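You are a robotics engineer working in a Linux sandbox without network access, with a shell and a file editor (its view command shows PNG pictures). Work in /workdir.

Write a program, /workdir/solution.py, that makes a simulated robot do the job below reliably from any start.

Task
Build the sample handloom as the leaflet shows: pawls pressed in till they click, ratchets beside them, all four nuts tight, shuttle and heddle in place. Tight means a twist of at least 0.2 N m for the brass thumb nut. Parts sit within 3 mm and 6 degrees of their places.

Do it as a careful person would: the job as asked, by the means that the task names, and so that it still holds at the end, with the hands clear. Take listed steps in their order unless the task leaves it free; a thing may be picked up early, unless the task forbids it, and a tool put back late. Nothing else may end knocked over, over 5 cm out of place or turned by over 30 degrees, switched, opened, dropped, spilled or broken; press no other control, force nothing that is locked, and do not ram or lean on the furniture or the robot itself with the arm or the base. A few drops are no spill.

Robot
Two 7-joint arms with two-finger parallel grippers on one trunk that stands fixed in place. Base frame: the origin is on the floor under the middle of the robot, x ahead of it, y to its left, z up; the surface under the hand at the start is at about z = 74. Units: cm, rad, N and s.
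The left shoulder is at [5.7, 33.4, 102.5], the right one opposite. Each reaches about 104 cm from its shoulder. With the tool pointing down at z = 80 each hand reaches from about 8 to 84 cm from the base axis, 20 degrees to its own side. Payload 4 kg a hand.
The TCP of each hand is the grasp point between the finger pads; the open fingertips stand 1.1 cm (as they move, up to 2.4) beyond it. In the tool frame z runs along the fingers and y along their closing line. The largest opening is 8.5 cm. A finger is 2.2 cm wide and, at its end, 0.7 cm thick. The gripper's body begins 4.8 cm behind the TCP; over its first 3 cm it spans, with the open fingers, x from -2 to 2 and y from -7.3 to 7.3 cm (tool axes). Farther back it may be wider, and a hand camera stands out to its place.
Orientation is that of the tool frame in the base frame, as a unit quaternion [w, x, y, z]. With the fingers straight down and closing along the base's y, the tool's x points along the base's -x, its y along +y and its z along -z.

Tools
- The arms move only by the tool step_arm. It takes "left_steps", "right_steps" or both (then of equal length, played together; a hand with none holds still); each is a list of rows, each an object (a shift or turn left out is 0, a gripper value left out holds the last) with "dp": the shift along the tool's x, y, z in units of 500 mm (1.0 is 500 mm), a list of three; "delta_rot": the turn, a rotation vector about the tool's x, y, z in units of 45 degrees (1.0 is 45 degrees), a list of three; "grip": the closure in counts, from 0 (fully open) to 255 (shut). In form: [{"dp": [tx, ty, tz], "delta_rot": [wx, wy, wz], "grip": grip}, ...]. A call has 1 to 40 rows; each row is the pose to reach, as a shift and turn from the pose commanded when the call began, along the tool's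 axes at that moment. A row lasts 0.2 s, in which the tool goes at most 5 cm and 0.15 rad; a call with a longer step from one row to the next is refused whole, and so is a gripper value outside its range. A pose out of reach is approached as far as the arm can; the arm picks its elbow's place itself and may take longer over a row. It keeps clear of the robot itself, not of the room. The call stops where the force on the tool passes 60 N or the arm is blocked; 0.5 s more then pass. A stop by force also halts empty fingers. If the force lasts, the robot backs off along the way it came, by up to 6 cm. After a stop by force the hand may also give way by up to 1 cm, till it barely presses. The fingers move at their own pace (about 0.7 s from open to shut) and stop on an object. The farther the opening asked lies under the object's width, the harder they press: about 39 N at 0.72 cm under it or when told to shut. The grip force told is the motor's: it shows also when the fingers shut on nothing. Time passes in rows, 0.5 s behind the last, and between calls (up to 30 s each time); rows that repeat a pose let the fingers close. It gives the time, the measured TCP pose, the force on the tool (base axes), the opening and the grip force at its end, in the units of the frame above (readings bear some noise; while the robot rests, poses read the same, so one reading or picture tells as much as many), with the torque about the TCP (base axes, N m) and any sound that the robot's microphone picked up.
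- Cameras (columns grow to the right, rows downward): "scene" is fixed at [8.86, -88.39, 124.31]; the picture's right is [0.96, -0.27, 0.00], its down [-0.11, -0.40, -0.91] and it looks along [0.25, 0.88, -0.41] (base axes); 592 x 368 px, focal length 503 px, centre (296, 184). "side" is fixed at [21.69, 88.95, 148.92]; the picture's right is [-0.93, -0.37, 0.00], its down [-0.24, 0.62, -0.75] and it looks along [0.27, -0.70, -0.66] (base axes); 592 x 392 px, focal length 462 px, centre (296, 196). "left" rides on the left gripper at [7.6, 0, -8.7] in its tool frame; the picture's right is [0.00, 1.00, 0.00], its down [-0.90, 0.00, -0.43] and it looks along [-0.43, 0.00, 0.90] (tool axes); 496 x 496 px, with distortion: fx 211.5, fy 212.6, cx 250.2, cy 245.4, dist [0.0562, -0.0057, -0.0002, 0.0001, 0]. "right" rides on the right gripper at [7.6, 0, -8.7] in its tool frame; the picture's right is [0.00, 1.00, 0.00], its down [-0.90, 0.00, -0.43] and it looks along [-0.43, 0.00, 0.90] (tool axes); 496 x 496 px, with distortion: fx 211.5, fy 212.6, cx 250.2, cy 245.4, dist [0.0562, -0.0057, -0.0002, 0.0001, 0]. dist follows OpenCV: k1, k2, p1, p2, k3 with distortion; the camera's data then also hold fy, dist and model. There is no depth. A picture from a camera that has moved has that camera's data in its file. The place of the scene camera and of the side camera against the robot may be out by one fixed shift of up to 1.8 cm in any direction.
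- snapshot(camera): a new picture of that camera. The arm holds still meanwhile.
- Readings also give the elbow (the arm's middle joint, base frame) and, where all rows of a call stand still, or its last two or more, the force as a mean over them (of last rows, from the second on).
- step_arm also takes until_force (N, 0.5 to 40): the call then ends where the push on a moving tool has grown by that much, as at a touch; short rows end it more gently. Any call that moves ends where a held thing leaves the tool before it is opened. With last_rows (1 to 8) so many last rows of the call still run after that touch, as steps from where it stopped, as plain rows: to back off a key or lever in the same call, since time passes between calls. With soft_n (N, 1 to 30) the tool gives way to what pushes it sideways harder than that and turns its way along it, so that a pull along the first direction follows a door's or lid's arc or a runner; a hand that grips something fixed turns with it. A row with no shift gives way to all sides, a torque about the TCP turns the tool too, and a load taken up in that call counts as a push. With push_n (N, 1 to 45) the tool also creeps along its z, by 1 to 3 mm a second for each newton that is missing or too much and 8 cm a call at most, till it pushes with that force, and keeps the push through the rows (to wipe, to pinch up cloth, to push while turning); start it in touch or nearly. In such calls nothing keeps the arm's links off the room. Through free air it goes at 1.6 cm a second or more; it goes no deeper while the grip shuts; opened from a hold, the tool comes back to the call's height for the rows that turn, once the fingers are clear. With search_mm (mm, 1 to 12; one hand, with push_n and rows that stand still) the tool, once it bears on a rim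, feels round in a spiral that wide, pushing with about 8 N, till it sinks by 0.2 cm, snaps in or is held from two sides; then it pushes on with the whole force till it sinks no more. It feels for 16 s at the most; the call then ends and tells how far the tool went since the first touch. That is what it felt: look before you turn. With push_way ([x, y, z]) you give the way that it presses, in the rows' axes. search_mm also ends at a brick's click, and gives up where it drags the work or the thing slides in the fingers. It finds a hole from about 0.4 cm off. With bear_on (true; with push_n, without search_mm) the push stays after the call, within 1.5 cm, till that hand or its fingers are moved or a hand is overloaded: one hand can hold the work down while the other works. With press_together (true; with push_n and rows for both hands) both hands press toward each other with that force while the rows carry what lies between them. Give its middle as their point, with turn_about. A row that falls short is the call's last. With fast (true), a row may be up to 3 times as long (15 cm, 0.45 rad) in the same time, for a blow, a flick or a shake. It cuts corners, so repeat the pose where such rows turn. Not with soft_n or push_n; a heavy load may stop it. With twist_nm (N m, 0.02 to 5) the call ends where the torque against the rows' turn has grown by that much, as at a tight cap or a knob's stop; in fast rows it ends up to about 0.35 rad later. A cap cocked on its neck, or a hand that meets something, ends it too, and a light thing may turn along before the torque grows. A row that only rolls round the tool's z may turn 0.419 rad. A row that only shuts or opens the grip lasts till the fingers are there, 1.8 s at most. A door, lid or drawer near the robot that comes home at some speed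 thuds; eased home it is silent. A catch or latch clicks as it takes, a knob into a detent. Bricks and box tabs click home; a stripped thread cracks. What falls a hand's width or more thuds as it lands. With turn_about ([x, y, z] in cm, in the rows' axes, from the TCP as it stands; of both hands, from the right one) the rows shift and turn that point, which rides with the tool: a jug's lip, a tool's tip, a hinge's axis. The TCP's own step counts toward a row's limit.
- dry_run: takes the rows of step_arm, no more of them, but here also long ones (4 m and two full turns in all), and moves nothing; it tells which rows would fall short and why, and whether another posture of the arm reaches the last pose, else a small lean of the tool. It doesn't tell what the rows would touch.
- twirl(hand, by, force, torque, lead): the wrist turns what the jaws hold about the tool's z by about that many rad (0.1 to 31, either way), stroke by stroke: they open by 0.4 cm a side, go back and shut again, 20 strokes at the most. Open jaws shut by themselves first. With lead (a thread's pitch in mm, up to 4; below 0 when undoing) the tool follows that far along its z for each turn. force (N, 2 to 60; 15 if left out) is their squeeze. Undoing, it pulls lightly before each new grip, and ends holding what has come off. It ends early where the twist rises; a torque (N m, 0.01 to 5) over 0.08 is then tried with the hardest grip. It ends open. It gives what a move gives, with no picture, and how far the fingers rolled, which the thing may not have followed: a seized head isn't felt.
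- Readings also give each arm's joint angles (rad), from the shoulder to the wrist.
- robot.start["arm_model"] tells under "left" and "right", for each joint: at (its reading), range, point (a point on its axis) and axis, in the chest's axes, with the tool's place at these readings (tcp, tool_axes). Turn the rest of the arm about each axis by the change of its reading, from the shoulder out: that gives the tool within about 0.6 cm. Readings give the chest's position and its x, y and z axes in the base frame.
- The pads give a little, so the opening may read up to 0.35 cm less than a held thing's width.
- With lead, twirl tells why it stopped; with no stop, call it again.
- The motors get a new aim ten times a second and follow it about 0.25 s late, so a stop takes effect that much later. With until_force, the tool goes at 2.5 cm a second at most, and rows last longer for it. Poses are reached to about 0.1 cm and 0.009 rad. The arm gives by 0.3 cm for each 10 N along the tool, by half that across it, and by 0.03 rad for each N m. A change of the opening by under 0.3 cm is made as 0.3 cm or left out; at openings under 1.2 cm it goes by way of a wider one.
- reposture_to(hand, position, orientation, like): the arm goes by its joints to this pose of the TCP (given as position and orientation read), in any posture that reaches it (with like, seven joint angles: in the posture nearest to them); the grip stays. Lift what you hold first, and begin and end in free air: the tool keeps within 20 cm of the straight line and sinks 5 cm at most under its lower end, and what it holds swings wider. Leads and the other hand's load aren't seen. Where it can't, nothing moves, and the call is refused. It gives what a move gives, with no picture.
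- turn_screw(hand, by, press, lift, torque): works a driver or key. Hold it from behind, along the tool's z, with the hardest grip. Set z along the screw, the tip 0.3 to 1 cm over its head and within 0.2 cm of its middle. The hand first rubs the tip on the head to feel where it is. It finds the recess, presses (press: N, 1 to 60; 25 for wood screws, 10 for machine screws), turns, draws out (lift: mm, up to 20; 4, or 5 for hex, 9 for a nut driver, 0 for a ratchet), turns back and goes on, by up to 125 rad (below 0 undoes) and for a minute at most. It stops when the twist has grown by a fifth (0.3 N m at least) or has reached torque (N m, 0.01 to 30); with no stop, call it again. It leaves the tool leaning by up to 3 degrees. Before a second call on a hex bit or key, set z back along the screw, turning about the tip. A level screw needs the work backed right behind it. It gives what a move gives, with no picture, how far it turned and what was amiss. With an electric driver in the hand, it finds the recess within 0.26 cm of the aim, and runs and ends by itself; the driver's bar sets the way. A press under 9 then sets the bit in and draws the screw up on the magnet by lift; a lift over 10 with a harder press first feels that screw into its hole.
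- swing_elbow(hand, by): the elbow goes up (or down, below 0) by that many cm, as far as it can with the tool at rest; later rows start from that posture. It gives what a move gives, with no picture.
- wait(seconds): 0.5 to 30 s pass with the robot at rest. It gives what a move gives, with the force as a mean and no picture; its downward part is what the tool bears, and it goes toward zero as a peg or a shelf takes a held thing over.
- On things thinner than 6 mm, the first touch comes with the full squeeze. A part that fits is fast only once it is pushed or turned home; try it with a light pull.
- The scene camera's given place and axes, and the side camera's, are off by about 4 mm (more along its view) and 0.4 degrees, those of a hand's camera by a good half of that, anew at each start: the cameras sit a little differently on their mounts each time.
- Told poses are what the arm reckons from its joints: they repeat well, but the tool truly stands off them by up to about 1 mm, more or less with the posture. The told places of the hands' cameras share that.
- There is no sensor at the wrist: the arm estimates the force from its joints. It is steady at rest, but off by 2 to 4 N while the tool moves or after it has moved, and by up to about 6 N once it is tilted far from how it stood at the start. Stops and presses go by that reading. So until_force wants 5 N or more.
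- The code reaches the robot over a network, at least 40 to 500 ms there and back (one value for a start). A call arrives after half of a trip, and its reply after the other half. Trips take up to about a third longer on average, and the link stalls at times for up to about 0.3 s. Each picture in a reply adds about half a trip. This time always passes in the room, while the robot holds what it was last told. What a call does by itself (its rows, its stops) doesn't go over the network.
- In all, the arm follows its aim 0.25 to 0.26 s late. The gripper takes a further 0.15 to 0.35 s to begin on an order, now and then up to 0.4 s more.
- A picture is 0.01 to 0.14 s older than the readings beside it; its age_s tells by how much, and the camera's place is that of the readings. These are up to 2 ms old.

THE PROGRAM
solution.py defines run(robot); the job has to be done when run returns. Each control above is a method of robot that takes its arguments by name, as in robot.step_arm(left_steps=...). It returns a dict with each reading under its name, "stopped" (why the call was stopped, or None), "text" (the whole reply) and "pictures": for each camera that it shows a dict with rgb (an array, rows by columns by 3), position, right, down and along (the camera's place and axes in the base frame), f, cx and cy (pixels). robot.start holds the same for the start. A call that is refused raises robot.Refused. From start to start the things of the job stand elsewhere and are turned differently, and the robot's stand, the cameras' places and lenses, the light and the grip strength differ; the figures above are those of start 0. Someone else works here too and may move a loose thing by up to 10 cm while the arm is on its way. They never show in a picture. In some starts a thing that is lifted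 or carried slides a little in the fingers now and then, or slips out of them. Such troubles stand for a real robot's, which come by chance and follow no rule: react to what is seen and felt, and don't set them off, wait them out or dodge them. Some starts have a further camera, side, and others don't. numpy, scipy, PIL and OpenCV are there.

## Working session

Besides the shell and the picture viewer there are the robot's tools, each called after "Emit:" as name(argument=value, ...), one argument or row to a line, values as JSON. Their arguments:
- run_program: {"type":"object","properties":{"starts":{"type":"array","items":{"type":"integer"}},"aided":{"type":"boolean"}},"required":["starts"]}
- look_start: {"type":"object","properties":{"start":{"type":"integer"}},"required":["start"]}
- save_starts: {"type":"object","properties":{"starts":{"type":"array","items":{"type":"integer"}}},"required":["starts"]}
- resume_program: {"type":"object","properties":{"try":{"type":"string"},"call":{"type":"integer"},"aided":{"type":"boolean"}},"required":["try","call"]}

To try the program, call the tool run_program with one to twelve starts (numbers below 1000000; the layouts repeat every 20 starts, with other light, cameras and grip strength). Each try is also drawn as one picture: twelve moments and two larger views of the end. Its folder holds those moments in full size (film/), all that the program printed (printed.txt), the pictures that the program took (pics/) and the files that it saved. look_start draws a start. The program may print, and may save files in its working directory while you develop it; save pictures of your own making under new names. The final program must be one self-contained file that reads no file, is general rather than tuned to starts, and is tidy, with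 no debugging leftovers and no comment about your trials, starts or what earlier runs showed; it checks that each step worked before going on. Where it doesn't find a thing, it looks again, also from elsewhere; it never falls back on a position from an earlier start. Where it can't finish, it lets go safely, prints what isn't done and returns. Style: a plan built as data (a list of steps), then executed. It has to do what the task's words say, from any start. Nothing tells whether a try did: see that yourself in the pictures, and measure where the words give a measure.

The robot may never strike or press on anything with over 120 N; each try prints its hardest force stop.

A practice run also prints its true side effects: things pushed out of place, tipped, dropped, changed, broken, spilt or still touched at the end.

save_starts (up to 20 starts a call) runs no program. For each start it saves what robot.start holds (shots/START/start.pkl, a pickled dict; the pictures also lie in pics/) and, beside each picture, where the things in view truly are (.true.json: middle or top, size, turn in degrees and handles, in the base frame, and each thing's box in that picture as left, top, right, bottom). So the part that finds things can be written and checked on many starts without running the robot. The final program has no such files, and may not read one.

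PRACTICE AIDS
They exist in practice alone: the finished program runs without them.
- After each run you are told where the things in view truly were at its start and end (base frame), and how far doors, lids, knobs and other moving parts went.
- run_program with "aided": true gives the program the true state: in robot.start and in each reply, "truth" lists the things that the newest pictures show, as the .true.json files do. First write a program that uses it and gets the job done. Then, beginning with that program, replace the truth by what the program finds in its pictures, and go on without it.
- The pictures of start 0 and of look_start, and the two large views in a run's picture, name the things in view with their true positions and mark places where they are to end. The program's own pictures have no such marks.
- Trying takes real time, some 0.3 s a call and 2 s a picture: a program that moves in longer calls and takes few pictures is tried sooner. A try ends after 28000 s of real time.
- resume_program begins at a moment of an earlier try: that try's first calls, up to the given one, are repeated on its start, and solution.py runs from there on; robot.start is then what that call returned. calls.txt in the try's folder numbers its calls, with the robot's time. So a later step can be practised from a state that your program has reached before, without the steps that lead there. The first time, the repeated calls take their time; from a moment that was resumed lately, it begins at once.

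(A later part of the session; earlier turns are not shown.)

```bash
cd /workdir && cat src/f_find.py src/g_bench.py
```

```text
# ---------------------------------------------------------------- finding things

SURE = 0.55

# Each material against the tray's felt: mean and spread of log green, log red/green and log blue/green.
MATERIALS = {
    "felt": [((0, 0, 0), (0.3, 0.07, 0.05)), ((-0.7, -0.08, -0.03), (0.3, 0.1, 0.07))],
    "pale wood": [((1.1, -0.27, -0.46), (0.25, 0.05, 0.06)), ((0.6, -0.2, -0.52), (0.35, 0.06, 0.09))],
    "dark wood": [((0.35, -0.22, -0.27), (0.3, 0.09, 0.08)), ((-0.25, -0.12, -0.38), (0.4, 0.1, 0.11))],
    "red wood": [((0.5, 0.1, -0.7), (0.3, 0.08, 0.16)), ((-0.25, 0.12, -0.72), (0.35, 0.1, 0.17))],
    "brass": [((0.6, -0.22, -0.88), (0.45, 0.1, 0.14)), ((1.5, -0.45, -0.6), (0.25, 0.1, 0.2))],
    "cream": [((1.2, -0.39, -0.26), (0.25, 0.04, 0.04))],
    "green": [((0.7, -1.1, -0.25), (0.35, 0.12, 0.06))],
    "orange": [((0.25, 0.42, -0.9), (0.25, 0.1, 0.16))],
    "red": [((-0.3, 0.7, -0.38), (0.35, 0.16, 0.12))],
    "grey": [((-0.3, -0.45, -0.1), (0.6, 0.1, 0.08)), ((1.3, -0.48, -0.12), (0.4, 0.07, 0.07))],
}


def material_map(view, materials):
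    """How likely each pixel is to show one of the materials, which come with weights."""
    r, g, b = np.moveaxis(view.smooth, 2, 0)
    if view.likelihoods is None:
        felt = view.smooth[(b > 0.85 * g) & (r > 1.5 * g) & (r < 2.6 * g) & (g > 20)]
        felt = np.median(np.r_[felt, np.tile((90, 48, 51), (200, 1))], axis=0)
        red, green, blue = np.moveaxis(np.log((view.smooth + 8) / np.float32(felt + 8)), 2, 0)
        odds = {}
        for name, modes in MATERIALS.items():
            odds[name] = 0
            for mean, spread in modes:
                off = [(tone - m) / s for tone, m, s in zip((green, red - green, blue - green), mean, spread)]
                off[1] = np.where(r > 246, np.maximum(off[1], 0), off[1])
                odds[name] += (1 + sum(o * o for o in off) / 5) ** -4 / float(np.prod(spread) * len(modes))
        total = sum(odds.values())
        view.likelihoods = {name: np.float16(odd / total) for name, odd in odds.items()}
    return sum(weight * np.float32(view.likelihoods[name]) for name, weight in materials.items())


def placed(poses, points):
    return points @ poses[:, :3, :3].transpose(0, 2, 1) + poses[:, None, :3, 3]


class Hull:
    """The places in a region that have a kind's colours in all pictures that show them."""

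    def __init__(self, kind, views, region, solids):
        self.step = 0.4 if kind.small else 0.55
        self.low, high = np.array(region, float)
        axes = [np.arange(a, b, self.step, dtype=np.float32) for a, b in zip(self.low, high)]
        self.filled = np.zeros([len(axis) + 2 for axis in axes], np.float32)
        points = np.stack(np.meshgrid(*axes, indexing="ij"), -1).reshape(-1, 3)
        maps = [material_map(view, kind.materials) for view in views]
        votes = [np.float32((image > 0.3) - 1.5 * (view.likelihoods["felt"] > 0.9)) for view, image in zip(views, maps)]
        kept, values = [], []
        for batch in np.array_split(points, len(points) // 20000 + 1):
            batch = batch[sum(view.sample(view.project(batch), vote) for view, vote in zip(views, votes)) > 1.2]
            total, seen = np.zeros((2, len(batch)))
            for view, image in zip(views, maps):
                shows = view.shows(batch, solids)
                total += shows * np.log(0.12 + view.sample(view.project(batch), image))
                seen += shows
            value = np.clip(np.exp(total / np.maximum(seen, 1)) - 0.12, 0, 1) * seen ** 2 / (seen ** 2 + 1)
            kept.append(batch[value > 0.08])
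            values.append(value[value > 0.08])
        self.points = np.concatenate(kept)
        self.filled.flat[self.cells(self.points)] = np.concatenate(values)

    def cells(self, points):
        index = ((points - self.low) / self.step + 1.5).astype(int)
        return np.ravel_multi_index(np.moveaxis(index, -1, 0), self.filled.shape, mode="clip")

    def at(self, points):
        return self.filled.ravel()[self.cells(points)]

    def score(self, kind, poses):
        """How well the kind fills the hull in each pose, lying low, and leaves none of it at its sides."""
        inside = placed(poses, kind.inside)
        beside = np.abs(poses[:, 2, :3] @ kind.outward.T) < 0.7
        left_over = (self.at(placed(poses, kind.around)) * beside).sum(1) / beside.sum(1)
        raised = np.clip(inside[..., 2].min(1) - TABLE_Z - BOARD_THICK - 0.3, 0, 1.5)
        return self.at(inside).mean(1) - 0.8 * left_over - 0.1 * kind.small * raised

    def best_pose(self, kind, rest, chance, near=None, tilting=False):
        """The best score and pose, level unless it may be tilting, from random tries that are improved round by round."""
        weights = np.float64(self.at(self.points)) ** 3
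        if near is not None:
            weights *= np.exp(-(norm(self.points - near, axis=1) / 2) ** 2)
        count, size = 1000 if near is not None else 3000, kind.shape.size
        poses, axes = np.tile(rest, (count, 1, 1)), np.array([tilting, tilting, 1])
        angles = np.c_[chance.normal(0, 0.3, (count, 2)), chance.uniform(0, 7, count)]
        poses[:, :3, :3] = Rotation.from_euler("xyz", angles * axes).as_matrix() @ rest[:3, :3]
        poses[:, :3, 3] = (chance.choice(self.points, count, p=weights / weights.sum())
                           - np.einsum("nij,nj->ni", poses[:, :3, :3], chance.choice(kind.inside, count)))
        for keep, spread in zip((50, 30, 20, 10, 6, 3, 2), np.geomspace(0.3 * size + 0.3, 0.2, 7)):
            scores = self.score(kind, poses).reshape(count, -1)
            best = np.argsort(-scores.max(1))[:keep]
            poses = np.repeat(poses.reshape(count, -1, 4, 4)[best, scores.argmax(1)[best]], 400 // keep, axis=0)
            steps = chance.normal(0, spread, (len(poses), 6)) * chance.random((len(poses), 6)) ** 2
            steps[::400 // keep], count = 0, keep
            poses[:, :3, :3] = Rotation.from_rotvec(1.5 * steps[:, 3:] * axes / size).as_matrix() @ poses[:, :3, :3]
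            poses[:, :3, 3] += steps[:, :3]
        scores = self.score(kind, poses)
        return scores.max(), poses[scores.argmax()]

    def erase(self, kind, pose):
        """Empties the hull round a part and for a little way over it."""
        solids = kind.shape.solids.moved(pose)
        inside = np.min([solids.distance(self.points - lift * Z) for lift in (0, 1, 2)], axis=0) < 0.6
        self.filled.flat[self.cells(self.points[inside])] = 0
        self.points = self.points[~inside]


def clearest(views, shape, T, solids, count=5):
    """The pictures that show most of a shape."""
    skin = apply(T, shape.skin[::len(shape.skin) // 40 + 1])
    merits = np.array([view.shows(skin, solids).mean() / norm(view.eye - T[:3, 3]) for view in views])
    return [views[i] for i in np.argsort(-merits)[:count] if merits[i] >= 0.4 * merits.max()]


def levelled(kind, T):
    """The nearest pose in which the kind lies as it would on a level top, and how far off that is."""
    up = T[:3, :3] @ kind.ups[np.argmax(kind.ups @ T[2, :3])]
    return nudged(T, np.r_[unit(np.cross(up, Z)) * np.radians(tilt_of(up)), 0, 0, 0]), tilt_of(up)


def buried(kind, T, solids):
    """The share of a part's core that would lie inside other things."""
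    return np.mean(solids.distance(apply(T, kind.inside)) < -0.05)


def settle(kind, views, guesses, solids, hull=None):
    """The best fit from several guesses, their look-alike turns, and jolts of the best so far while it is poor."""
    fits, floors = [], solids.floors()

    def attempt(guess, turns_by=10 if kind.small else 0.5 + 4 * kind.shape.long_axis, axes=None, reaches=(6, 4, 3, 2)):
        fit = fit_pose(views, kind.shape, guess, solids, leeway(turns_by, 1, guess if axes is None else axes), reaches)
        sunk = max(0, -0.3 - floors.distance(apply(fit.pose, kind.shape.skin[::7])).min())
        filling = hull.score(kind, fit.pose[None])[0] if hull else 0
        fit.merit = fit.worth() + 0.4 * filling + 0.02 * (tilt_of(fit.pose[:3, 2]) < 30)
        fit.merit -= 0.5 * sunk + max(0, buried(kind, fit.pose, solids) - 0.2)
        fits.append(fit)
        return fit

    def best():
        return max(fits, key=lambda fit: fit.merit)

    for guess in guesses:
        attempt(guess, (2, 2, 15), np.eye(4))
    jolts = [shift(0.7 * s * axis) for axis in (X, Y, Z) for s in SIDES]
    jolts += [turn(axis, 28 * s) for axis in (X, Y, Z) for s in SIDES if kind.small]
    for _ in range(5):
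        before = best()
        for flip, slide in itertools.product(kind.flips, kind.shape.slides()):
            attempt(before.pose @ flip @ slide)
        if best().merit > before.merit + 0.04:
            continue
        if best().support > 0.68:
            break
        middle = best().pose
        for jolt in jolts:
            attempt(middle @ jolt)
        if best().merit < before.merit + 0.025:
            break
    level, off = levelled(kind, best().pose)
    if off < (18 if kind is NUTS else 12):
        fit = attempt(level, (0.1, 0.1, 15), np.eye(4), (4, 3, 2, 2))
        nothing_to_lean_on = solids.room(apply(fit.pose, kind.shape.skin) + 0.5 * Z) > 0.3
        fit.merit += 0.2 if kind is NUTS and nothing_to_lean_on else 0.03
    return best()


def believable(kind, fit, solids):
    """Whether a fit is good enough for a part, which also neither floats nor sticks in something else."""
    room = solids.room(apply(fit.pose, kind.shape.skin)) if len(solids) else 0
    lodged = -(1 if kind.small else 2.5) < room < 1 and buried(kind, fit.pose, solids) < 0.5
    return lodged and fit.support > (0.42 if kind.small else SURE)


def with_lowest(kind, guesses):
    """The guesses, and each of them let down to the table."""
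    return guesses + [shift(0, 0, TABLE_Z + 0.5 - apply(T, kind.shape.skin)[:, 2].min()) @ T for T in guesses]


def fit_long(kind, hull, guesses, views, solids, chance):
    """How a long part lies in the hull: level as in one of the guesses, or else aslant on other things."""
    fit = settle(kind, views, with_lowest(kind, guesses), solids, hull)
    if fit.support > 0.58 or kind.shape is BASE:
        return fit
    aslant = [hull.best_pose(kind, rest, chance, tilting=True)[1] for rest in kind.rests * 3]
    return settle(kind, views, [fit.pose] + aslant, solids, hull)


def identify(kinds, hull, pose, views, solids, chance):
    """Which of some small kinds lies at a place of the hull, and how: on one of its faces, or else leaning."""
    options = []

    def attempt(kind, rests):
        rated = [hull.best_pose(kind, rest, chance, pose[:3, 3]) for rest in rests]
        guesses = [T for value, T in rated if value > max(value for value, _ in rated) - 0.3]
        options.append((kind, settle(kind, views, with_lowest(kind, guesses), solids, hull)))
        if DEBUG: fit = options[-1][1]; print('    ', kind.name, ypr(pose), '->', ypr(fit.pose), '%.2f %.2f' % (fit.merit, fit.support), fit.count)  #dbg
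        return options[-1][1].support > 0.63

    if not any(attempt(kind, kind.rests) for kind in kinds * 3):
        any(attempt(kind, [lean]) for lean in LEANS for kind in kinds if kind is not NUTS)
    return max(options, key=lambda option: option[1].merit)


def hunt(wanted, views, region, solids):
    """Finds parts of one colour in a region, given as its lowest and highest corner. Wanted lists their kinds."""
    hull, chance = Hull(wanted[0], views, region, solids), np.random.default_rng(len(views))
    wanted, found = list(wanted), []
    for _ in range(len(wanted) + 4):
        if not wanted or len(hull.points) < 20:
            break
        rated = sorted(((*hull.best_pose(kind, rest, chance), kind) for kind in dict.fromkeys(wanted)
                        for rest in (kind.rests[:1] if kind.small else kind.rests)), key=lambda option: -option[0])
        score, pose, kind = rated[0]
        if score < 0.03:
            break
        near = solids.near(pose[:3, 3], 30)
        clear = clearest(views, kind.shape, pose, near)
        if kind.small:
            other, fit = identify([option[2] for option in rated], hull, pose, clear, near, chance)
        else:
            other, fit = kind, fit_long(kind, hull, [option[1] for option in rated], clear, near, chance)
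        if DEBUG: print('  hunt', kind.name, '%.2f' % score, ypr(pose), '->', ypr(fit.pose), '%.2f' % fit.support, fit.count, hull.score(other, fit.pose[None]), believable(other, fit, near))  #dbg
        if hull.score(other, fit.pose[None])[0] > 0.06 and believable(other, fit, near):
            kind, pose = other, fit.pose
            wanted.remove(kind)
            found.append((kind, fit))
            solids = solids + kind.shape.solids.moved(pose)
        hull.erase(kind, pose)
    return found
DEBUG=False  #dbg


# ---------------------------------------------------------------- the bench and moving over it

OVER_LOOSE_PARTS = TABLE_Z + 13


@dataclass(eq=False)
class Part:
    kind: Kind
    pose: np.ndarray
    handled: bool = False
    troubles: int = 0
    step: object = None

    def solids(self):
        return self.kind.shape.solids.moved(self.pose)


@dataclass(eq=False)
class Held(Part):
    """A part in the fingers: its pose in the tool's frame, the pose it was taken from and the edges it showed there."""
    width: float = 0.0
    origin: np.ndarray = None
    trace: Shape = None


class Bench:
    """What is known to stand on the table, and the two hands that work over it, one at a time."""

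    def __init__(self, robot):
        self.hands = [Hand(robot, "left"), Hand(robot, "right")]
        self.tray = self.base = self.held = self.waiting = None
        self.loose, self.built = [], []
        self.working = list(self.hands)
        self.trying, self.failed = None, []

    @property
    def hand(self):
        return self.working[0]

    def nearest_hand(self, point):
        """The hand to send to a point: the one that holds something, or else the nearer."""
        return self.hand if self.held else min(self.hands, key=lambda hand: norm(hand.arm.shoulder - point))

    def fixtures(self):
        if self.tray is None:
            return box((15, 150), 120, (TABLE_Z - 10, TABLE_Z + 12))
        return (TABLE + BOARD + HOLDERS + LEAFLET + RAGS).moved(self.tray)

    def loom(self):
        """The base with all that is built on it, as one shape."""
        return Shape.joined([(BASE, np.eye(4))] + [(part.kind.shape, part.pose) for part in self.built])

    def solids(self, *left_out, with_loom=True):
        out = self.fixtures() + union(part.solids() for part in self.loose if part not in left_out)
        if self.waiting and self.waiting not in left_out:
            out += self.waiting.solids()
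        if with_loom and self.base is not None:
            out += (BASE.solids + union(part.solids() for part in self.built if part not in left_out)).moved(self.base)
        return out

    def on_loom(self, T):
        x, y, z = apply(inv(self.base), T[:3, 3])
        return abs(x) < 13 and abs(y) < 15 and z > 1

    def load(self):
        """The solids of what the working hand holds."""
        return self.held.solids().moved(self.hand.pose) if self.held else Solids()

    def skin(self, opening):
        """Points on a hand and what it holds, and the extra room that each wants."""
        points, extra = hand_skin(round(min(opening, WIDE), 1))
        load = apply(self.held.pose, self.held.kind.shape.skin) if self.held else np.zeros((0, 3))
        return np.r_[points, load], np.r_[extra, np.zeros(len(load))]

    def still_held(self):
        if self.held and self.hand.opening < self.held.width - 0.5:
            raise Slipped(f"a {self.held.kind.name} slipped out of the {self.hand.name} hand")

    def failures_at(self, hand, T):
        """How often this hand has had trouble in about this pose."""
        return sum(who is hand and gap(T, before)[0] < 2 and gap(T, before)[1] < 20 for who, before in self.failed)

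    def call_on(self, hand):
        """Sends the other hand to its resting place."""
        for other in self.hands:
            if other is not hand and other in self.working:
                self.rest(other)
        self.working = [hand]

    @contextlib.contextmanager
    def standing_by(self, other):
        """The working hand waits with its part, which counts as a loose one, while the other hand moves round it."""
        hand, held = self.hand, self.held
        part = Part(held.kind, hand.pose @ held.pose)
        self.loose.append(part)
        self.waiting, self.held, self.working = hand, None, [other]
        try:
            yield part
        finally:
            self.loose.remove(part)
            self.waiting, self.held, self.working = None, held, [hand]

    def rest(self, hand):
        self.travel(hand, shift(14, 69 * hand.side, 103) @ turn(Z, 90 * hand.side) @ DOWN)

    def route(self, hand, goal, opening):
        """The lowest clear way to the goal that the joints can follow, in three legs: up, across and down."""
        joints = hand.arm.posture(goal, 0.05)
        if joints is None:
            raise Trouble(f"the {hand.name} hand cannot reach that far")
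        solids, (points, extra) = self.solids(), self.skin(max(opening, hand.opening))
        lowest = min(goal[2, 3], hand.pose[2, 3])
        if not self.held and norm((goal - hand.pose)[:2, 3]) > 6:
            lowest = max(lowest, OVER_LOOSE_PARTS)

        def room(T):
            return solids.room(apply(T, points), extra)

        for wanted, draw_in in itertools.product((1.5, 0.5), (0, 4, 9)):
            tries = 0
            for z in np.arange(lowest, 114, 2.0):
                start, end = (self.over(hand, T, z, draw_in) for T in (hand.pose, goal))
                across = hand.crossing(start, end, joints)
                if any(room(T) < wanted for T in across[::-1] + [start]):
                    continue
                legs = between(hand.pose, start, 2), across, between(end, goal, 2.5)
                path = sum(legs, [])
                if draw_in and any(room(T) < max(0, min(wanted, room(goal), room(hand.pose)) - 0.1) for T in path):
                    continue
                if hand.arm.track(path, hand.joints)[1] > min(0.03, hand.arm.margin(hand.joints) - 0.01):
                    return legs, joints
                tries += 1
                if tries == 3:
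                    break
        return None, joints

    @staticmethod
    def over(hand, T, z, draw_in):
        """A pose raised to at least z, and drawn in towards the middle of the arm's reach."""
        out = apply(T, WRIST_POINT)[:2] - hand.arm.shoulder[:2]
        return shift(*(unit(out) * draw_in * np.sign(45 - norm(out))), 0) @ at_height(T, max(z, T[2, 3]))

    def travel(self, hand, goal, opening=None):
        """Takes the tool to the goal, clear of all that is known."""
        for _ in range(3):
            legs, joints = self.route(hand, goal, opening or hand.opening)
            for leg in legs or ():
                if leg is not legs[1] and len(leg) == 1 and gap(hand.pose, leg[0])[0] < 0.15:
                    continue
                stopped = hand.play(leg, opening if leg is legs[1] else None)
                self.still_held()
                if "force" in (stopped or "") or norm(hand.force) > 20:
                    self.failed.append((hand, goal))
                    raise Trouble(f"the {hand.name} arm met something on its way")
                if stopped:
                    break
            if legs and not stopped and gap(hand.pose, goal)[1] < 2:
                return
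            self.unwind(hand, goal, joints)
        self.failed.append((hand, goal))
        raise Trouble(f"the {hand.name} arm finds no way")

    def unwind(self, hand, goal, joints):
        """Goes by the joints, high over the bench, where no straight way suits the wrist."""
        DBG('  unwind', hand.name, ypr(hand.pose), ypr(goal))  #dbg
        start, end = (self.over(hand, T, 102, 10) for T in (hand.pose, goal))
        hand.move(self.over(hand, hand.pose, 92, 1))
        hand.move(start)
        like = hand.arm.solve(end, joints)
        hand.reposture(end, like if hand.arm.margin(like) > 0.1 else joints)
        self.still_held()

    def lookout(self, hand, target, distance, apart_from=(), near=None, sight=None, slant=15, broadside=np.zeros(3)):
        """A tool pose whose camera has a clear sight of the target, from another side than the given views.

        Broadside is the line of a long thing, which is best seen from across it.
        """
        solids = self.solids()
        near = hand.pose if near is None else near
        now = hand.arm.posture(near, 0)
        points, extra = self.skin(hand.opening)
        aim = CAMERA[:3, :3] @ unit(np.array([0, -0.12, 1]))
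        options = []
        for yaw, pitch, roll, farther in itertools.product(range(0, 360, 30), (-35, -18, 0, 18), (-24, 0, 24), (0, 5, 11)):
            T = turn(Z, yaw) @ turn(Y, -pitch) @ turn(X, roll) @ DOWN
            ray = T[:3, :3] @ aim
            T[:3, 3] = target - (distance + farther) * ray - T[:3, :3] @ CAMERA[:3, 3]
            spread = min([np.degrees(norm(ray - unit(target - view.eye))) for view in apart_from] + [34])
            cost = gap(near, T)[1] / 60 + abs(tilt_of(-ray) - slant) / 15 + farther / 6 + (34 - spread) / 6
            options.append((cost + 4 * (abs(ray @ broadside) + abs(T[:3, 0] @ broadside)), T))
        best = None
        around = target + np.array([(1, 1, 0.7), (1, -1, 0.7), (-1, 1, 0.7), (-1, -1, 0.7)])
        for cost, T in sorted(options, key=lambda option: option[0]):
            if best is not None and cost > best[0]:
                break
            joints = hand.arm.posture(T, 0.05)
            if hand.arm.margin(joints) < 0.25 or solids.room(apply(T, points), extra) < 1.5:
                continue
            cost += 4 * (sight or solids).hides(around, apply(T, CAMERA[:3, 3])).mean()
            cost += 3 * self.failures_at(hand, T) + (0 if now is None else abs(joints - now).max() / 3)
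            if best is None or cost < best[0]:
                best = cost, T
        if best is None:
            raise Trouble(f"the {hand.name} hand cannot get a sight of that place")
        return best[1]

    def look_at(self, hand, target, distance, **options):
        self.call_on(hand)
        self.travel(hand, self.lookout(hand, np.asarray(target, float), distance, **options))
        view = hand.look()
        view.blockers += self.load()
        return view
```

```bash
cd /workdir && cat src/h_plan.py
```

```text
# ---------------------------------------------------------------- choosing grasps

STANDOFF = 4.0
LET_GO = 0.8
PUSH_GAP = 1.7
NEVER = 1e3


@dataclass(eq=False)
class Grasp:
    """The tool's pose in a held part's frame, and the poses from which closing the fingers leads to it."""
    hold: Hold
    tool: np.ndarray
    approaches: np.ndarray
    cost: float


@functools.lru_cache(None)
def grasps_of(kind):
    """All grasps of a kind in which only the pads meet it."""
    out = []
    for hold in kind.holds:
        points, extra = hand_skin(round(hold.width + LET_GO, 1))
        pivot = shift(0, 0, finger_tip(hold.width) - 0.7)
        for side, around, (rank, bite) in itertools.product(SIDES, turns(hold.axis, 15), enumerate(hold.bites)):
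            way = around[:3, :3] @ np.roll(hold.axis, 1)
            tool = frame(hold.point + way * (bite - finger_tip(hold.width)), side * hold.axis, way)
            if kind.shape.solids.room(apply(tool, points), extra) > 0.15:
                askew = [tool @ pivot @ turn(X, 10 * s) @ inv(pivot) for s in SIDES if kind is not BASES]
                askew = [T for T in askew if kind.shape.solids.room(apply(T, points), extra) > 0.08]
                out.append(Grasp(hold, tool, np.array([tool] + askew), hold.cost + 0.4 * rank))
    return out


@dataclass
class Move:
    """One hand's carrying of a part from its start to its end pose, where a taker may have it from the hand."""
    cost: float
    hand: Hand = None
    grasp: Grasp = None
    start: np.ndarray = None
    approach: np.ndarray = None
    opening: float = 0.0
    end: np.ndarray = None
    taker: Hand = None


def leaning(tools, easy, most):
    """The cost of each tool pose's lean from straight down."""
    lean = np.degrees(np.arccos(np.clip(-tools[:, 2, 2], -1, 1)))
    return np.where(lean < most, (lean / easy) ** 1.5, NEVER)


def turning(tools, T):
    """The turn from T to each tool pose, in half turns."""
    return np.arccos(np.clip((np.einsum("nij,ij->n", tools[:, :3, :3], T[:3, :3]) - 1) / 2, -1, 1)) / np.pi


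def crowding(solids, T, opening):
    """The cost of how near the open hand comes to other things, here and on its way in."""
    points, extra = hand_skin(round(opening, 1))
    room = solids.room(apply(T, points[::7]), extra[::7], 0.5)
    for back in (0, 2, STANDOFF):
        if room < 0.06:
            break
        room = min(room, solids.room(apply(T @ shift(0, 0, -back), points), extra, 0.5))
    return NEVER if room < 0.06 else 8 * max(0, 0.33 - room)


class Planner:
    """Finds the easiest move of one part among the things that stand round it, and past a hand that holds it out."""

    def __init__(self, bench, part, *ignored, hands=None, holder=Solids()):
        self.bench, self.part, self.solids = bench, part, bench.solids(part, *ignored)
        self.hands, self.holder, self.known = hands or bench.hands, holder, {}

    def strain(self, hand, T, rise):
        """The cost for an arm of holding the tool here, and of coming down to it."""
        joints = hand.arm.posture(T, 0.08)
        ways_in = [shift(0, 0, rise + 0.5) @ T] + [T @ shift(0, 0, -STANDOFF)] * int(tilt_of(-T[:3, 2]) > 3)
        if joints is None or any(hand.arm.posture(way, 0.08) is None for way in ways_in):
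            return NEVER
        stretch = 3 * max(0, 0.7 - joints[3]) + 2 * max(0, 0.4 - hand.arm.margin(joints))
        return stretch + 1.5 * self.bench.failures_at(hand, T)

    def stance(self, hand, T, openings, rise, solids):
        """The cost of a tool pose with the best of the openings, and that opening."""
        if not hand.arm.spans(T):
            return NEVER, None
        key = np.round(T + 1e-4, 2).tobytes(), openings, rise
            self.known[key] = min((crowding(solids, T, opening) + 0.3 * rank, opening) for rank, opening in enumerate(openings))
        cost, opening = self.known[key]
        if cost < NEVER and (hand, key) not in self.known:
            self.known[hand, key] = cost + self.strain(hand, T, rise)
        return self.known.get((hand, key), NEVER), opening

    def easiest(self, hand, tools, costs, openings, rise, limit, beside=Solids()):
        """Which of the tool poses is cheapest, given what each costs at the least."""
        best, solids = (limit, None, None), self.solids + beside
        for i in np.argsort(costs):
            if costs[i] >= best[0] - 0.05:
                break
            cost, opening = self.stance(hand, tools[i], openings, rise, solids)
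            if costs[i] + cost < best[0]:
                best = costs[i] + cost, i, opening
        return best

    def best_move(self, ends=None, end_costs=0, entry=0, easy=30, most=56, limit=25):
        """The cheapest move to one of the end poses, where the tool may lean easily and at most by so many degrees.

        Without end poses, the cheapest way just to take the part.
        """
        kind, best = self.part.kind, Move(limit)
        if ends is not None and not len(ends):
            return best
        starts, options = self.part.pose @ np.array(kind.twins), []
        for grasp in grasps_of(kind):
            picks = (starts[None] @ grasp.approaches[:, None]).reshape(-1, 4, 4)
            first = leaning(picks, 30, 62) + 1.5 * (np.arange(len(picks)) >= len(starts))
            second = np.zeros(1) if ends is None else leaning(ends @ grasp.tool, easy, most) + end_costs
            options.append((grasp.cost + first.min() + second.min(), grasp, picks, first, second))
        for least, grasp, picks, first, second in sorted(options, key=lambda option: option[0]):
            if least >= best.cost - 0.05:
                break
            width = grasp.hold.width
            for hand in self.hands:
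                spent = grasp.cost + 0.4 * (hand not in self.bench.working)
                cost, i, opening = self.easiest(hand, picks, first + 0.3 * turning(picks, hand.pose), (width + 1.4, width + 0.8),
                                                STANDOFF, best.cost - spent - second.min(), self.holder)
                if i is None:
                    continue
                way, twin = divmod(i, len(starts))
                move = Move(spent + cost, hand, grasp, starts[twin], grasp.approaches[way], opening)
                if ends is not None:
                    puts = ends @ grasp.tool
                    cost, j, _ = self.easiest(hand, puts, second + 0.8 * turning(puts, picks[i]),
                                              (width + LET_GO,), entry + 1.5, best.cost - move.cost)
                    if j is None:
                        continue
                    move.cost, move.end = move.cost + cost, ends[j]
                best = move
        return best

    def can_take(self):
        return self.best_move().hand is not None

    def to_seat(self, seat, limit=25):
        kind = self.part.kind
        if kind is NUTS and tilt_of(self.part.pose[:3, 2]) > 2:
            return Move(NEVER)
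        return self.best_move(seat @ np.array(kind.twins), 0, kind.entry, 15, 2 if kind is NUTS else 56, limit)

    def resting_places(self, bound_for, rests, keep_off=0):
        """Free poses on the felt that the hands at the part and at its goal can both reach, with their costs."""
        kind, tray, here = self.part.kind, self.bench.tray, self.part.pose[:3, 3]
        spots = apply(tray, [(x, y, -BASE_THICK) for x in np.arange(-18, 12, 1.5) for y in np.arange(-42, 40, 2.0)])
        things = self.solids.floors(False)
        free = things.distance(spots + 0.5 * Z)
        costs = np.maximum(0, 5 - free) / 5 + np.maximum(0, 12 - things.distance(spots + 7 * Z)) / 8
        costs += (norm(spots - here, axis=1) + norm(spots - bound_for, axis=1)) / 120
        costs += 2 * (norm(spots - self.bench.base[:3, 3], axis=1) < 12)
        for point, weight in ((here, 0.05), (bound_for, 0.3)):
            shoulder = min((hand.arm.shoulder for hand in self.bench.hands), key=lambda at: norm(at - point))
            costs += weight * np.maximum(0, np.abs(norm((spots - shoulder)[:, :2], axis=1) - 48) - 17)
        for _, before in self.bench.failed:
            costs += 1.5 * (norm((spots - before[:3, 3])[:, :2], axis=1) < 4)
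        ends, end_costs, taken = [], [], []
        for i in np.argsort(costs):
            if free[i] < 2 or norm(spots[i] - here) < keep_off or any(norm(spots[i] - other) < 6 for other in taken):
                continue
            count = len(ends)
            for around, (rest, cost) in itertools.product(turns(Z, 30), rests):
                T = tray @ around @ rest
                T[:3, 3] = spots[i] - Z * (kind.shape.skin @ T[2, :3]).min()
                skin = apply(T, kind.shape.skin)
                if things.room(skin) > 1 and BOARD.moved(tray).distance(skin * (1, 1, 0) + Z * (TABLE_Z + 0.4)).max() < -0.39:
                    ends.append(T)
                    end_costs.append(costs[i] + cost)
            if len(ends) > count:
                taken.append(spots[i])
            if len(taken) == 9:
                break
        return np.array(ends), np.array(end_costs) - min(end_costs, default=0)

    def to_felt(self, seat):
        """A move that sets the part down the right way up, or else so that a next move can do that."""
        kind, tilt = self.part.kind, tilt_of(self.part.pose[:3, 2])
        rests = [(np.eye(4), 0)]
        if kind is NUTS:
            rests += [(turn(Y, 15 * s), 1) for s in SIDES]
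        if tilt > 125:
            rests += [(rest, 2) for rest in kind.rests if abs(rest[2, 2]) < 0.5]
        elif tilt > 55 and not self.part.handled:
            rests += [(levelled(kind, shift(-self.part.pose[:3, 3]) @ self.part.pose)[0], 5)]

        def go_on(move):
            then = Planner(self.bench, Part(kind, kind.tidied(levelled(kind, move.end)[0])), self.part)
            onward = then.to_seat(seat, 14)
            if onward.hand is None and tilt_of(then.part.pose[:3, 2]) > 55:
                onward = then.best_move(*then.resting_places(seat[:3, 3], rests[:1]), 1)
                onward.cost += 5
            return onward

        return self.first_of_two(*self.resting_places(seat[:3, 3], rests), go_on)

    def to_other_hand(self, seat):
        """A move that holds a long part out, half righted, so that the other hand can take it to its seat."""
        kind, options, middle = self.part.kind, [], self.bench.tray[:3, 3] * (1, 0.5, 0)
        offers = [shift(middle + (x, 0, 92)) @ around @ turn(kind.shape.long_axis, 45 * s)
                  for x in (-3, -10) for around in turns(Z, 22) for s in SIDES]
        for giver, taker in itertools.permutations(self.hands):
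            def go_on(move):
                holder = (gripper(move.grasp.hold.width) + WRIST).moved(move.end @ move.grasp.tool)
                return Planner(self.bench, Part(kind, move.end), self.part, hands=[taker], holder=holder).to_seat(seat, 14)

            ends = np.array([T for T in offers if T[1, 2] * taker.side > 0.5])
            move = Planner(self.bench, self.part, hands=[giver]).first_of_two(ends, 2 * abs(ends[:, 0, 2]), go_on)
            options.append(replace(move, taker=taker))
        return min(options, key=lambda option: option.cost)

    def first_of_two(self, ends, costs, go_on):
        """The move to one of the end poses that is cheapest together with the move that has to follow it."""
        best = Move(NEVER)
        for tried in range(60):
            move = self.best_move(ends, costs, 1)
            if move.hand is None or move.cost >= best.cost or tried > 5 and best.hand is not None:
                break
            onward = go_on(move)
            if onward.hand is not None:
                move.cost += onward.cost
                best = min(best, move, key=lambda option: option.cost)
            costs = costs + [NEVER * np.allclose(end, move.end) for end in ends]
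        return best

    def fingers_behind(self, step):
        """The cost, hand and tool pose of shut fingers that stand behind the part and can push it by a step."""
        way, skin = unit(step), apply(self.part.pose, self.part.kind.shape.skin)
        rear = skin[skin @ way < (skin @ way).min() + 0.8]
        tip = (rear if self.part.kind.shape.long_axis.any() else skin).mean(0)
        tip += way * ((rear @ way).min() - tip @ way - PUSH_GAP) - Z * min(0.6, self.solids.floors().distance(tip)[0] - 0.3)
        tools = np.array([frame(tip, np.cross(Z, way), Z) @ turn(Y, pitch) @ turn(X, roll) @ around @ DOWN @ shift(0, 0, -finger_tip(0))
                          for pitch, roll, around in itertools.product((0, -20, 20), (0, -20, 20), turns(Z, 90))])
        tools[:, 2, 3] += 0.5 * np.sqrt(1 - np.minimum(tools[:, 2, 2] ** 2, 1))
        costs = leaning(tools, 30, 62) + [max(crowding(self.solids, shift(share * step) @ T, 0) for share in (0.5, 1.2)) for T in tools]
        options = []
        for hand in self.hands:
            reached = np.array([hand.arm.spans(shift(1.2 * step) @ T) for T in tools])
            cost, index, _ = self.easiest(hand, tools, costs + NEVER * ~reached, (0,), STANDOFF, 25, self.part.solids())
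            options += [] if index is None else [(cost, hand, tools[index])]
        return min(options, key=lambda option: option[0], default=(NEVER, None, None))

    def to_open_ground(self):
        """The hand, tool pose and step of a push that slides a hemmed-in part to where it is easier to take."""
        kind, pose, things = self.part.kind, self.part.pose, self.solids.floors(False)
        skin, axis = apply(pose, kind.shape.skin), unit(pose[:3, :3] @ kind.shape.long_axis * (1, 1, 0))
        ways, options = [T[:3, 0] for T in turns(Z, 30)] if kind.small else [axis, -axis], []
        for way, distance in itertools.product(ways, (3, 5, 7.5)):
            step = distance * way
            jammed = min(things.room(skin), 0) - min(things.room(skin + share * step, enough=0) for share in (0.3, 0.6, 1))
            beyond = BOARD.moved(self.bench.tray).distance(at_height(shift(step) @ pose, TABLE_Z)[:3, 3])[0]
            if jammed < 0.9 and beyond < 3:
                then = Planner(self.bench, Part(kind, shift(step) @ pose), self.part).best_move()
                options.append((then.cost + 15 * max(0, jammed - 0.15) + 0.2 * abs(distance - 5), step))
        best = NEVER, None, None, None
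        for least, step in sorted(options, key=lambda option: option[0]):
            if least < best[0]:
                cost, hand, tool = self.fingers_behind(step)
                best = min(best, (least + cost, hand, tool, step), key=lambda option: option[0])
        return best[1:]

    def out_of_the_way(self):
        return self.best_move(*self.resting_places(self.part.pose[:3, 3], [(np.eye(4), 0)], 9), 1)
```

```bash
cd /workdir && cat src/i_look.py src/k_leaflet.py
```

```text
# ---------------------------------------------------------------- keeping track of things

# Where to look for the base, as tool positions; then where each hand looks over the tray, and for what.
OVERVIEWS = (((42, -12), (58, -12), (54, 6), (42, 10)), ((34, -26), (50, -28), (62, -2), (34, 0)))
SWEEPS = {"right": ((-15, -12), (-10, -28), (-12, -43), (2, -43), (14, -43), (8, -26)),
          "left": ((-17, 19), (-17, 36), (-4, 42), (-3, 20), (12, 22), (16, 40), (4, 34))}
GROUPS = {"right": ([CLOTH_BEAMS], [WARP_BEAMS], [SHUTTLES], [PAWLS] * 2, [NUTS] * 4),
          "left": ([HEDDLES], [CHEEKS] * 2, [BEARINGS] * 4 + [POSTS] * 2)}


class Finder(Bench):
    """Finds the base and the parts with the hands' cameras."""

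    def find_base(self):
        hand, views = self.hands[1], []
        self.call_on(hand)
        for spots in OVERVIEWS:
            for x, y in spots:
                self.travel(hand, shift(x, y, 101) @ turn(Z, -20) @ DOWN, WIDE)
                views.append(hand.look())
            for _, fit in hunt([BASES], views, ((20, -45, TABLE_Z + BOARD_THICK), (90, 40, BASE_Z + 0.1)), Solids()):
                if fit.support > SURE:
                    self.base = at_height(levelled(BASES, fit.pose)[0], BASE_Z)
                    self.tray = self.base.copy()
                    return
        raise Trouble("the base is not to be seen")

    def calibrate(self, hand, first):
        """Measures the hand's camera against the base, and brings the hand's reckoning into line with it."""
        views, middle = [], self.base[:3, 3]
        for attempt in range(2):
            for yaw in (0, 60, 120, 170):
                near = at_height(shift(middle), 95) @ turn(Z, hand.side * (yaw + 30 * attempt)) @ DOWN
                views.append(self.look_at(hand, middle, 30, apart_from=views, near=near, slant=22))
            seen = fit_mount(views, BASE, self.base, Solids(), 0.05)
            DBG('calibrated', hand.name, ypr(seen), ypr(hand.mount), rate_pose(views, BASE, seen).support)  #dbg
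            if rate_pose(views, BASE, seen).support > SURE:
                if first:
                    self.base = at_height(levelled(BASES, seen)[0], BASE_Z)
                    self.tray = self.base.copy()
                hand.correct(self.base[:3, 3] - seen[:3, 3], views)
                return views
            views, hand.mount[:] = [], np.eye(4)
        raise Trouble(f"the {hand.name} camera does not show the base clearly")

    def region(self, kind, middle, half):
        """The lowest and highest corner of the space round a point in which a part may lie."""
        corners = apply(self.tray, [(x, y, 0) for x in (-23, 28) for y in (-58, 56)])
        low, high = np.maximum(corners.min(0), middle - half), np.minimum(corners.max(0), middle + half)
        on_loom = bool(self.built) and norm((middle - self.base[:3, 3])[:2]) < 25
        return (*low[:2], TABLE_Z), (*high[:2], TABLE_Z + 8 + 3.5 * (kind is HEDDLES) + on_loom * (3.5 if kind.small else 6))

    def sweep(self, hand, slant, offset=0):
        spots = apply(self.tray, [(x + offset, y, -1) for x, y in SWEEPS[hand.name]])
        return [self.look_at(hand, spot, 28, slant=slant) for spot in spots]

    def collect(self, wanted, views, middle, half, likely=None):
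        """Adds the parts found to the loose ones, and strikes them off the wanted kinds.

        A likely pose of the first kind is tried before the space round the middle is searched.
        """
        kind, solids, found = wanted[0], self.solids(), []
        guesses = [] if likely is None else [likely]
        if kind is HEDDLES:
            guesses.append(self.tray @ HEDDLE_IN_RACK)
        for T in guesses:
            fit = settle(kind, clearest(views, kind.shape, T, solids), [T], solids.near(T[:3, 3], 30))
            if fit.support > SURE + 0.07 * kind.small and believable(kind, fit, solids):
                found = [(kind, fit)]
                break
        for kind, fit in found or hunt(wanted, views, self.region(kind, middle, half), solids):
            self.loose.append(Part(kind, kind.tidied(fit.pose)))
            wanted.remove(kind)
            DBG('found', kind.name, ypr(self.loose[-1].pose), fit.support)  #dbg

    def search_tray(self, groups):
        """Looks over the whole tray from new sides till the groups of parts are all found."""
        for slant, offset in ((22, -3), (12, 4)):
            if any(groups):
                views = [view for hand in self.hands for view in self.sweep(hand, slant, offset)]
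                views += [self.look_at(self.hand, apply(self.base, (x, 0, 0)), 28) for x in (-14, 2)]
                for wanted in filter(None, groups):
                    self.collect(wanted, views, self.tray[:3, 3], 60)

    def survey(self):
        self.find_base()
        groups = []
        for hand in self.hands[::-1]:
            views = self.calibrate(hand, first=not groups) + self.sweep(hand, 8)
            for wanted in map(list, GROUPS[hand.name]):
                self.collect(wanted, views, apply(self.tray, (0, 30 * hand.side, 0)), np.array((30, 28, 0)))
                groups.append(wanted)
        self.search_tray(groups)
        for kind in sum(groups, []):
            if not kind.small:
                raise Lost(f"the {kind.name} is not to be found")

    def survey_again(self):
        """Finds all loose parts afresh. One that does not show is still taken to be where it was."""
        known, kinds = self.loose, [part.kind for part in self.loose]
        views = [view for hand in self.hands for view in self.sweep(hand, 15, 2)]
        self.loose = []
        for group in sum(GROUPS.values(), ()):
            wanted = [kind for kind in kinds if kind in group]
            if wanted:
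                self.collect(wanted, views, self.tray[:3, 3], 60)
            for kind in wanted:
                found = [part.pose for part in self.loose if part.kind is kind]
                self.loose.append(max((part for part in known if part.kind is kind),
                                      key=lambda part: min((gap(part.pose, T)[0] for T in found), default=0)))

    def look_closely(self, hand, kind, T, views, slant, **options):
        """Adds a picture of a part from a new side."""
        views.append(self.look_at(hand, T[:3, 3], 20 if kind.small else 25, apart_from=views, slant=slant,
                                  broadside=T[:3, :3] @ kind.shape.long_axis, **options))

    def measure(self, hand, part, near, views):
        """Fits a loose part from pictures taken close by. Returns whether it is about where it was."""
        kind, middle, others = part.kind, part.pose[:3, 3], self.solids(part)
        for slant in (25, 22, 30):
            self.look_closely(hand, kind, part.pose, views, slant, near=near, sight=others)
            if len(views) > 1:
                fit = settle(kind, views, [part.pose], others.near(middle, 30))
                DBG('examined', kind.name, ypr(kind.tidied(fit.pose)), fit.support, len(views))  #dbg
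                moved = gap(fit.pose, part.pose)[0]
                needed = SURE if len(views) > 2 and moved < 0.7 else 0.63
                if fit.support > needed and moved < 2.5 and believable(kind, fit, others):
                    part.pose = kind.tidied(fit.pose)
                    return True
        return False

    def examine(self, hand, part, near):
        """Measures a loose part. Returns the pictures, or None if it had to be sought elsewhere."""
        kind, middle, views = part.kind, part.pose[:3, 3].copy(), []
        if self.measure(hand, part, near, views):
            return views
        self.loose.remove(part)
        wanted = [kind]
        self.collect(wanted, views, middle, 6 + kind.shape.size)
        if not wanted and gap(self.loose[-1].pose, part.pose)[0] < 2.5:
            part.pose, self.loose[-1] = self.loose[-1].pose, part
            return views
        print(f"A {kind.name} is no longer where it was.")
        self.seek(wanted, hand, middle)
        return None

    def seek(self, wanted, hand, middle, likely=None):
        """Looks for a missing part round where it was, and then all over the tray."""
        if wanted:
            spots = [middle * (1, 1, 0) + Z * BASE_Z + 7 * T[:3, 0] for T in turns(Z, 90)]
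            views = [self.look_at(hand, spot, 29, slant=12) for spot in spots]
            self.collect(wanted, views, middle, 14 + wanted[0].shape.size, likely)
        self.search_tray([wanted])
        if wanted:
            raise Lost(f"a {wanted[0].name} is not to be found")

    def follow_loom(self, views, in_front=Solids()):
        """Follows the loom, which slides easily on the felt. Returns whether it is still near where it was."""
        loom, others = self.loom(), self.solids(with_loom=False) + in_front
        jolts = [shift(0.8 * T[:3, 0]) for T in turns(Z, 60)] + [turn(Z, 3 * s) for s in SIDES]
        best = Fit(self.base, 0, 0)
        for jolt in SAME + jolts:
            fit = fit_pose(views, loom, self.base @ jolt, others, ON_BASE_LEVEL, (8, 5, 4, 3, 2, 2))
            best = best_of((best, fit))
            if best.support > 0.6:
                break
        DBG('  base', ypr(best.pose)[:4], 'by', ypr(inv(self.base) @ best.pose)[[0, 1, 3]], best.support, best.count)  #dbg
        if best.support > 0.45:
            self.base = at_height(levelled(BASES, best.pose)[0], BASE_Z)
        return best.support > 0.45

    def find_loom(self):
        """Fits the loom afresh from farther off. Returns the pictures."""
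        hand, views = self.nearest_hand(self.base[:3, 3]), []
        for count in (3, 6):
            while len(views) < count:
                views.append(self.look_at(hand, self.base[:3, 3], 31, apart_from=views[-2:]))
            if self.follow_loom(views):
                return views
            whole = replace(BASES, shape=self.loom(), materials={name: 1 for name in MATERIALS if name != "felt"})
            low, high = self.region(BASES, self.base[:3, 3], 28)
            for _, fit in hunt([whole], views, (low, (*high[:2], BASE_Z + 0.1)), self.solids(with_loom=False)):
                self.base = at_height(levelled(BASES, fit.pose)[0], BASE_Z)
            if self.follow_loom(views):
                return views
        raise Trouble("the loom is not to be found")

    def shown_in(self, part, seat, play, tied):
        """Whether pictures that are tied to the loom show a part in a seat, and the right way round."""
        kind, others = part.kind, self.solids(part).moved(inv(self.base))
        amiss = {POSTS: [turn(Z, 180)], BEARINGS: [turn(Z, 180)], NUTS: [turn(X, 180)],
                 SHUTTLES: [shift(0.3 * s, 0, 0.25 * seat[2, 2]) @ turn(Y, -10 * s * seat[2, 2]) for s in SIDES]}
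        fit = max((fit_pose(tied, kind.shape, seat @ change, others, leeway(3, 0.2), (5, 4, 3, 2, 2))
                   for change in kind.shape.slides() + amiss.get(kind, [])), key=Fit.worth)
        if part in self.loose:
            part.pose = kind.tidied(self.base @ fit.pose)
        distance, angle = gap(seat, fit.pose)
        DBG('  confirm', kind.name, ypr(fit.pose @ inv(seat))[3:], fit.pose[:3, 3] - seat[:3, 3], fit.support, fit.count)  #dbg
        return fit.support > 0.47 and distance < play and angle < {NUTS: 15, SHUTTLES: 5.5}.get(kind, 3.7)

    def lies_in(self, part, seat, play):
        """Whether a part lies in a seat of the loom, by pictures from several sides."""
        hand, views, tied = self.hand, [self.hand.look()], []
        for slant in (38, 30, 42, None):
            if self.follow_loom(views[-1:]):
                tied.append(views[-1].moved(inv(self.base)))
            if len(tied) > 1 and self.shown_in(part, seat, play, tied):
                return True
            if slant:
                self.look_closely(hand, part.kind, self.base @ seat, views, slant, sight=self.solids(part))
        return False


# ---------------------------------------------------------------- the leaflet

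ENDS, FLANKS = {"back": 1, "front": -1}, {"left": 1, "right": -1}


def facing(s):
    return turn(Z, 0 if s > 0 else 180)


PLAN = [
    *(Step(f"{end} pawl", PAWLS, shift(s * SOCKET_X, SOCKET_Y, 1.9), play=0.35, stands_off=0.1, push=30,
           secure=Builder.press_home) for end, s in ENDS.items()),
    *(Step(f"{flank} cheek", CHEEKS, shift(0, t * STUD_Y, 2.5)) for flank, t in FLANKS.items()),
    Step("warp beam", WARP_BEAMS, shift(AXLE_X, 0, 4.72), slack=0.25, play=0.29),
    Step("cloth beam", CLOTH_BEAMS, shift(-AXLE_X, 0, 4.72), slack=0.25, play=0.29),
    *(Step(f"{end} {flank} bearing block", BEARINGS, shift(s * (STUD_X + BEARING_HOLE), t * STUD_Y, 5.7) @ facing(s),
           slack=0.7, swivel=(-BEARING_HOLE, 0, 0)) for flank, t in FLANKS.items() for end, s in ENDS.items()),
    *(Step(f"{end} {flank} nut", NUTS, shift(s * STUD_X, t * STUD_Y, 7.2), play=0.35, stands_off=0.62, secure=Builder.tighten)
      for flank, t in FLANKS.items() for end, s in ENDS.items()),
    *(Step(f"{flank} heddle block", POSTS, shift(0, t * STUD_Y, 6.44) @ facing(t)) for flank, t in FLANKS.items()),
    Step("shuttle", SHUTTLES, shift(SHUTTLE_X, 0, 4.75), slack=0.25),
    Step("heddle", HEDDLES, shift(0, 0, 10.2), edge_first=True),
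]


def run(robot):
    builder = Builder(robot, PLAN)
    try:
        builder.survey()
        builder.draw_base_near()
        while builder.to_do:
            builder.install(builder.to_do[0])
            DBG('time', builder.hand.reply['time_s'], 'cpu', time.process_time(), 'MB', resource.getrusage(0).ru_maxrss // 1024)  #dbg
            if not builder.to_do:
                builder.audit()
    except (Trouble, Unfinished) as reason:
        print(f"Stopped: {reason}. Not done: {', '.join(step.name for step in builder.to_do) or 'the last check'}.")
    try:
        builder.stand_clear()
    except Trouble as reason:
        print(f"The hands are not clear: {reason}.")
```

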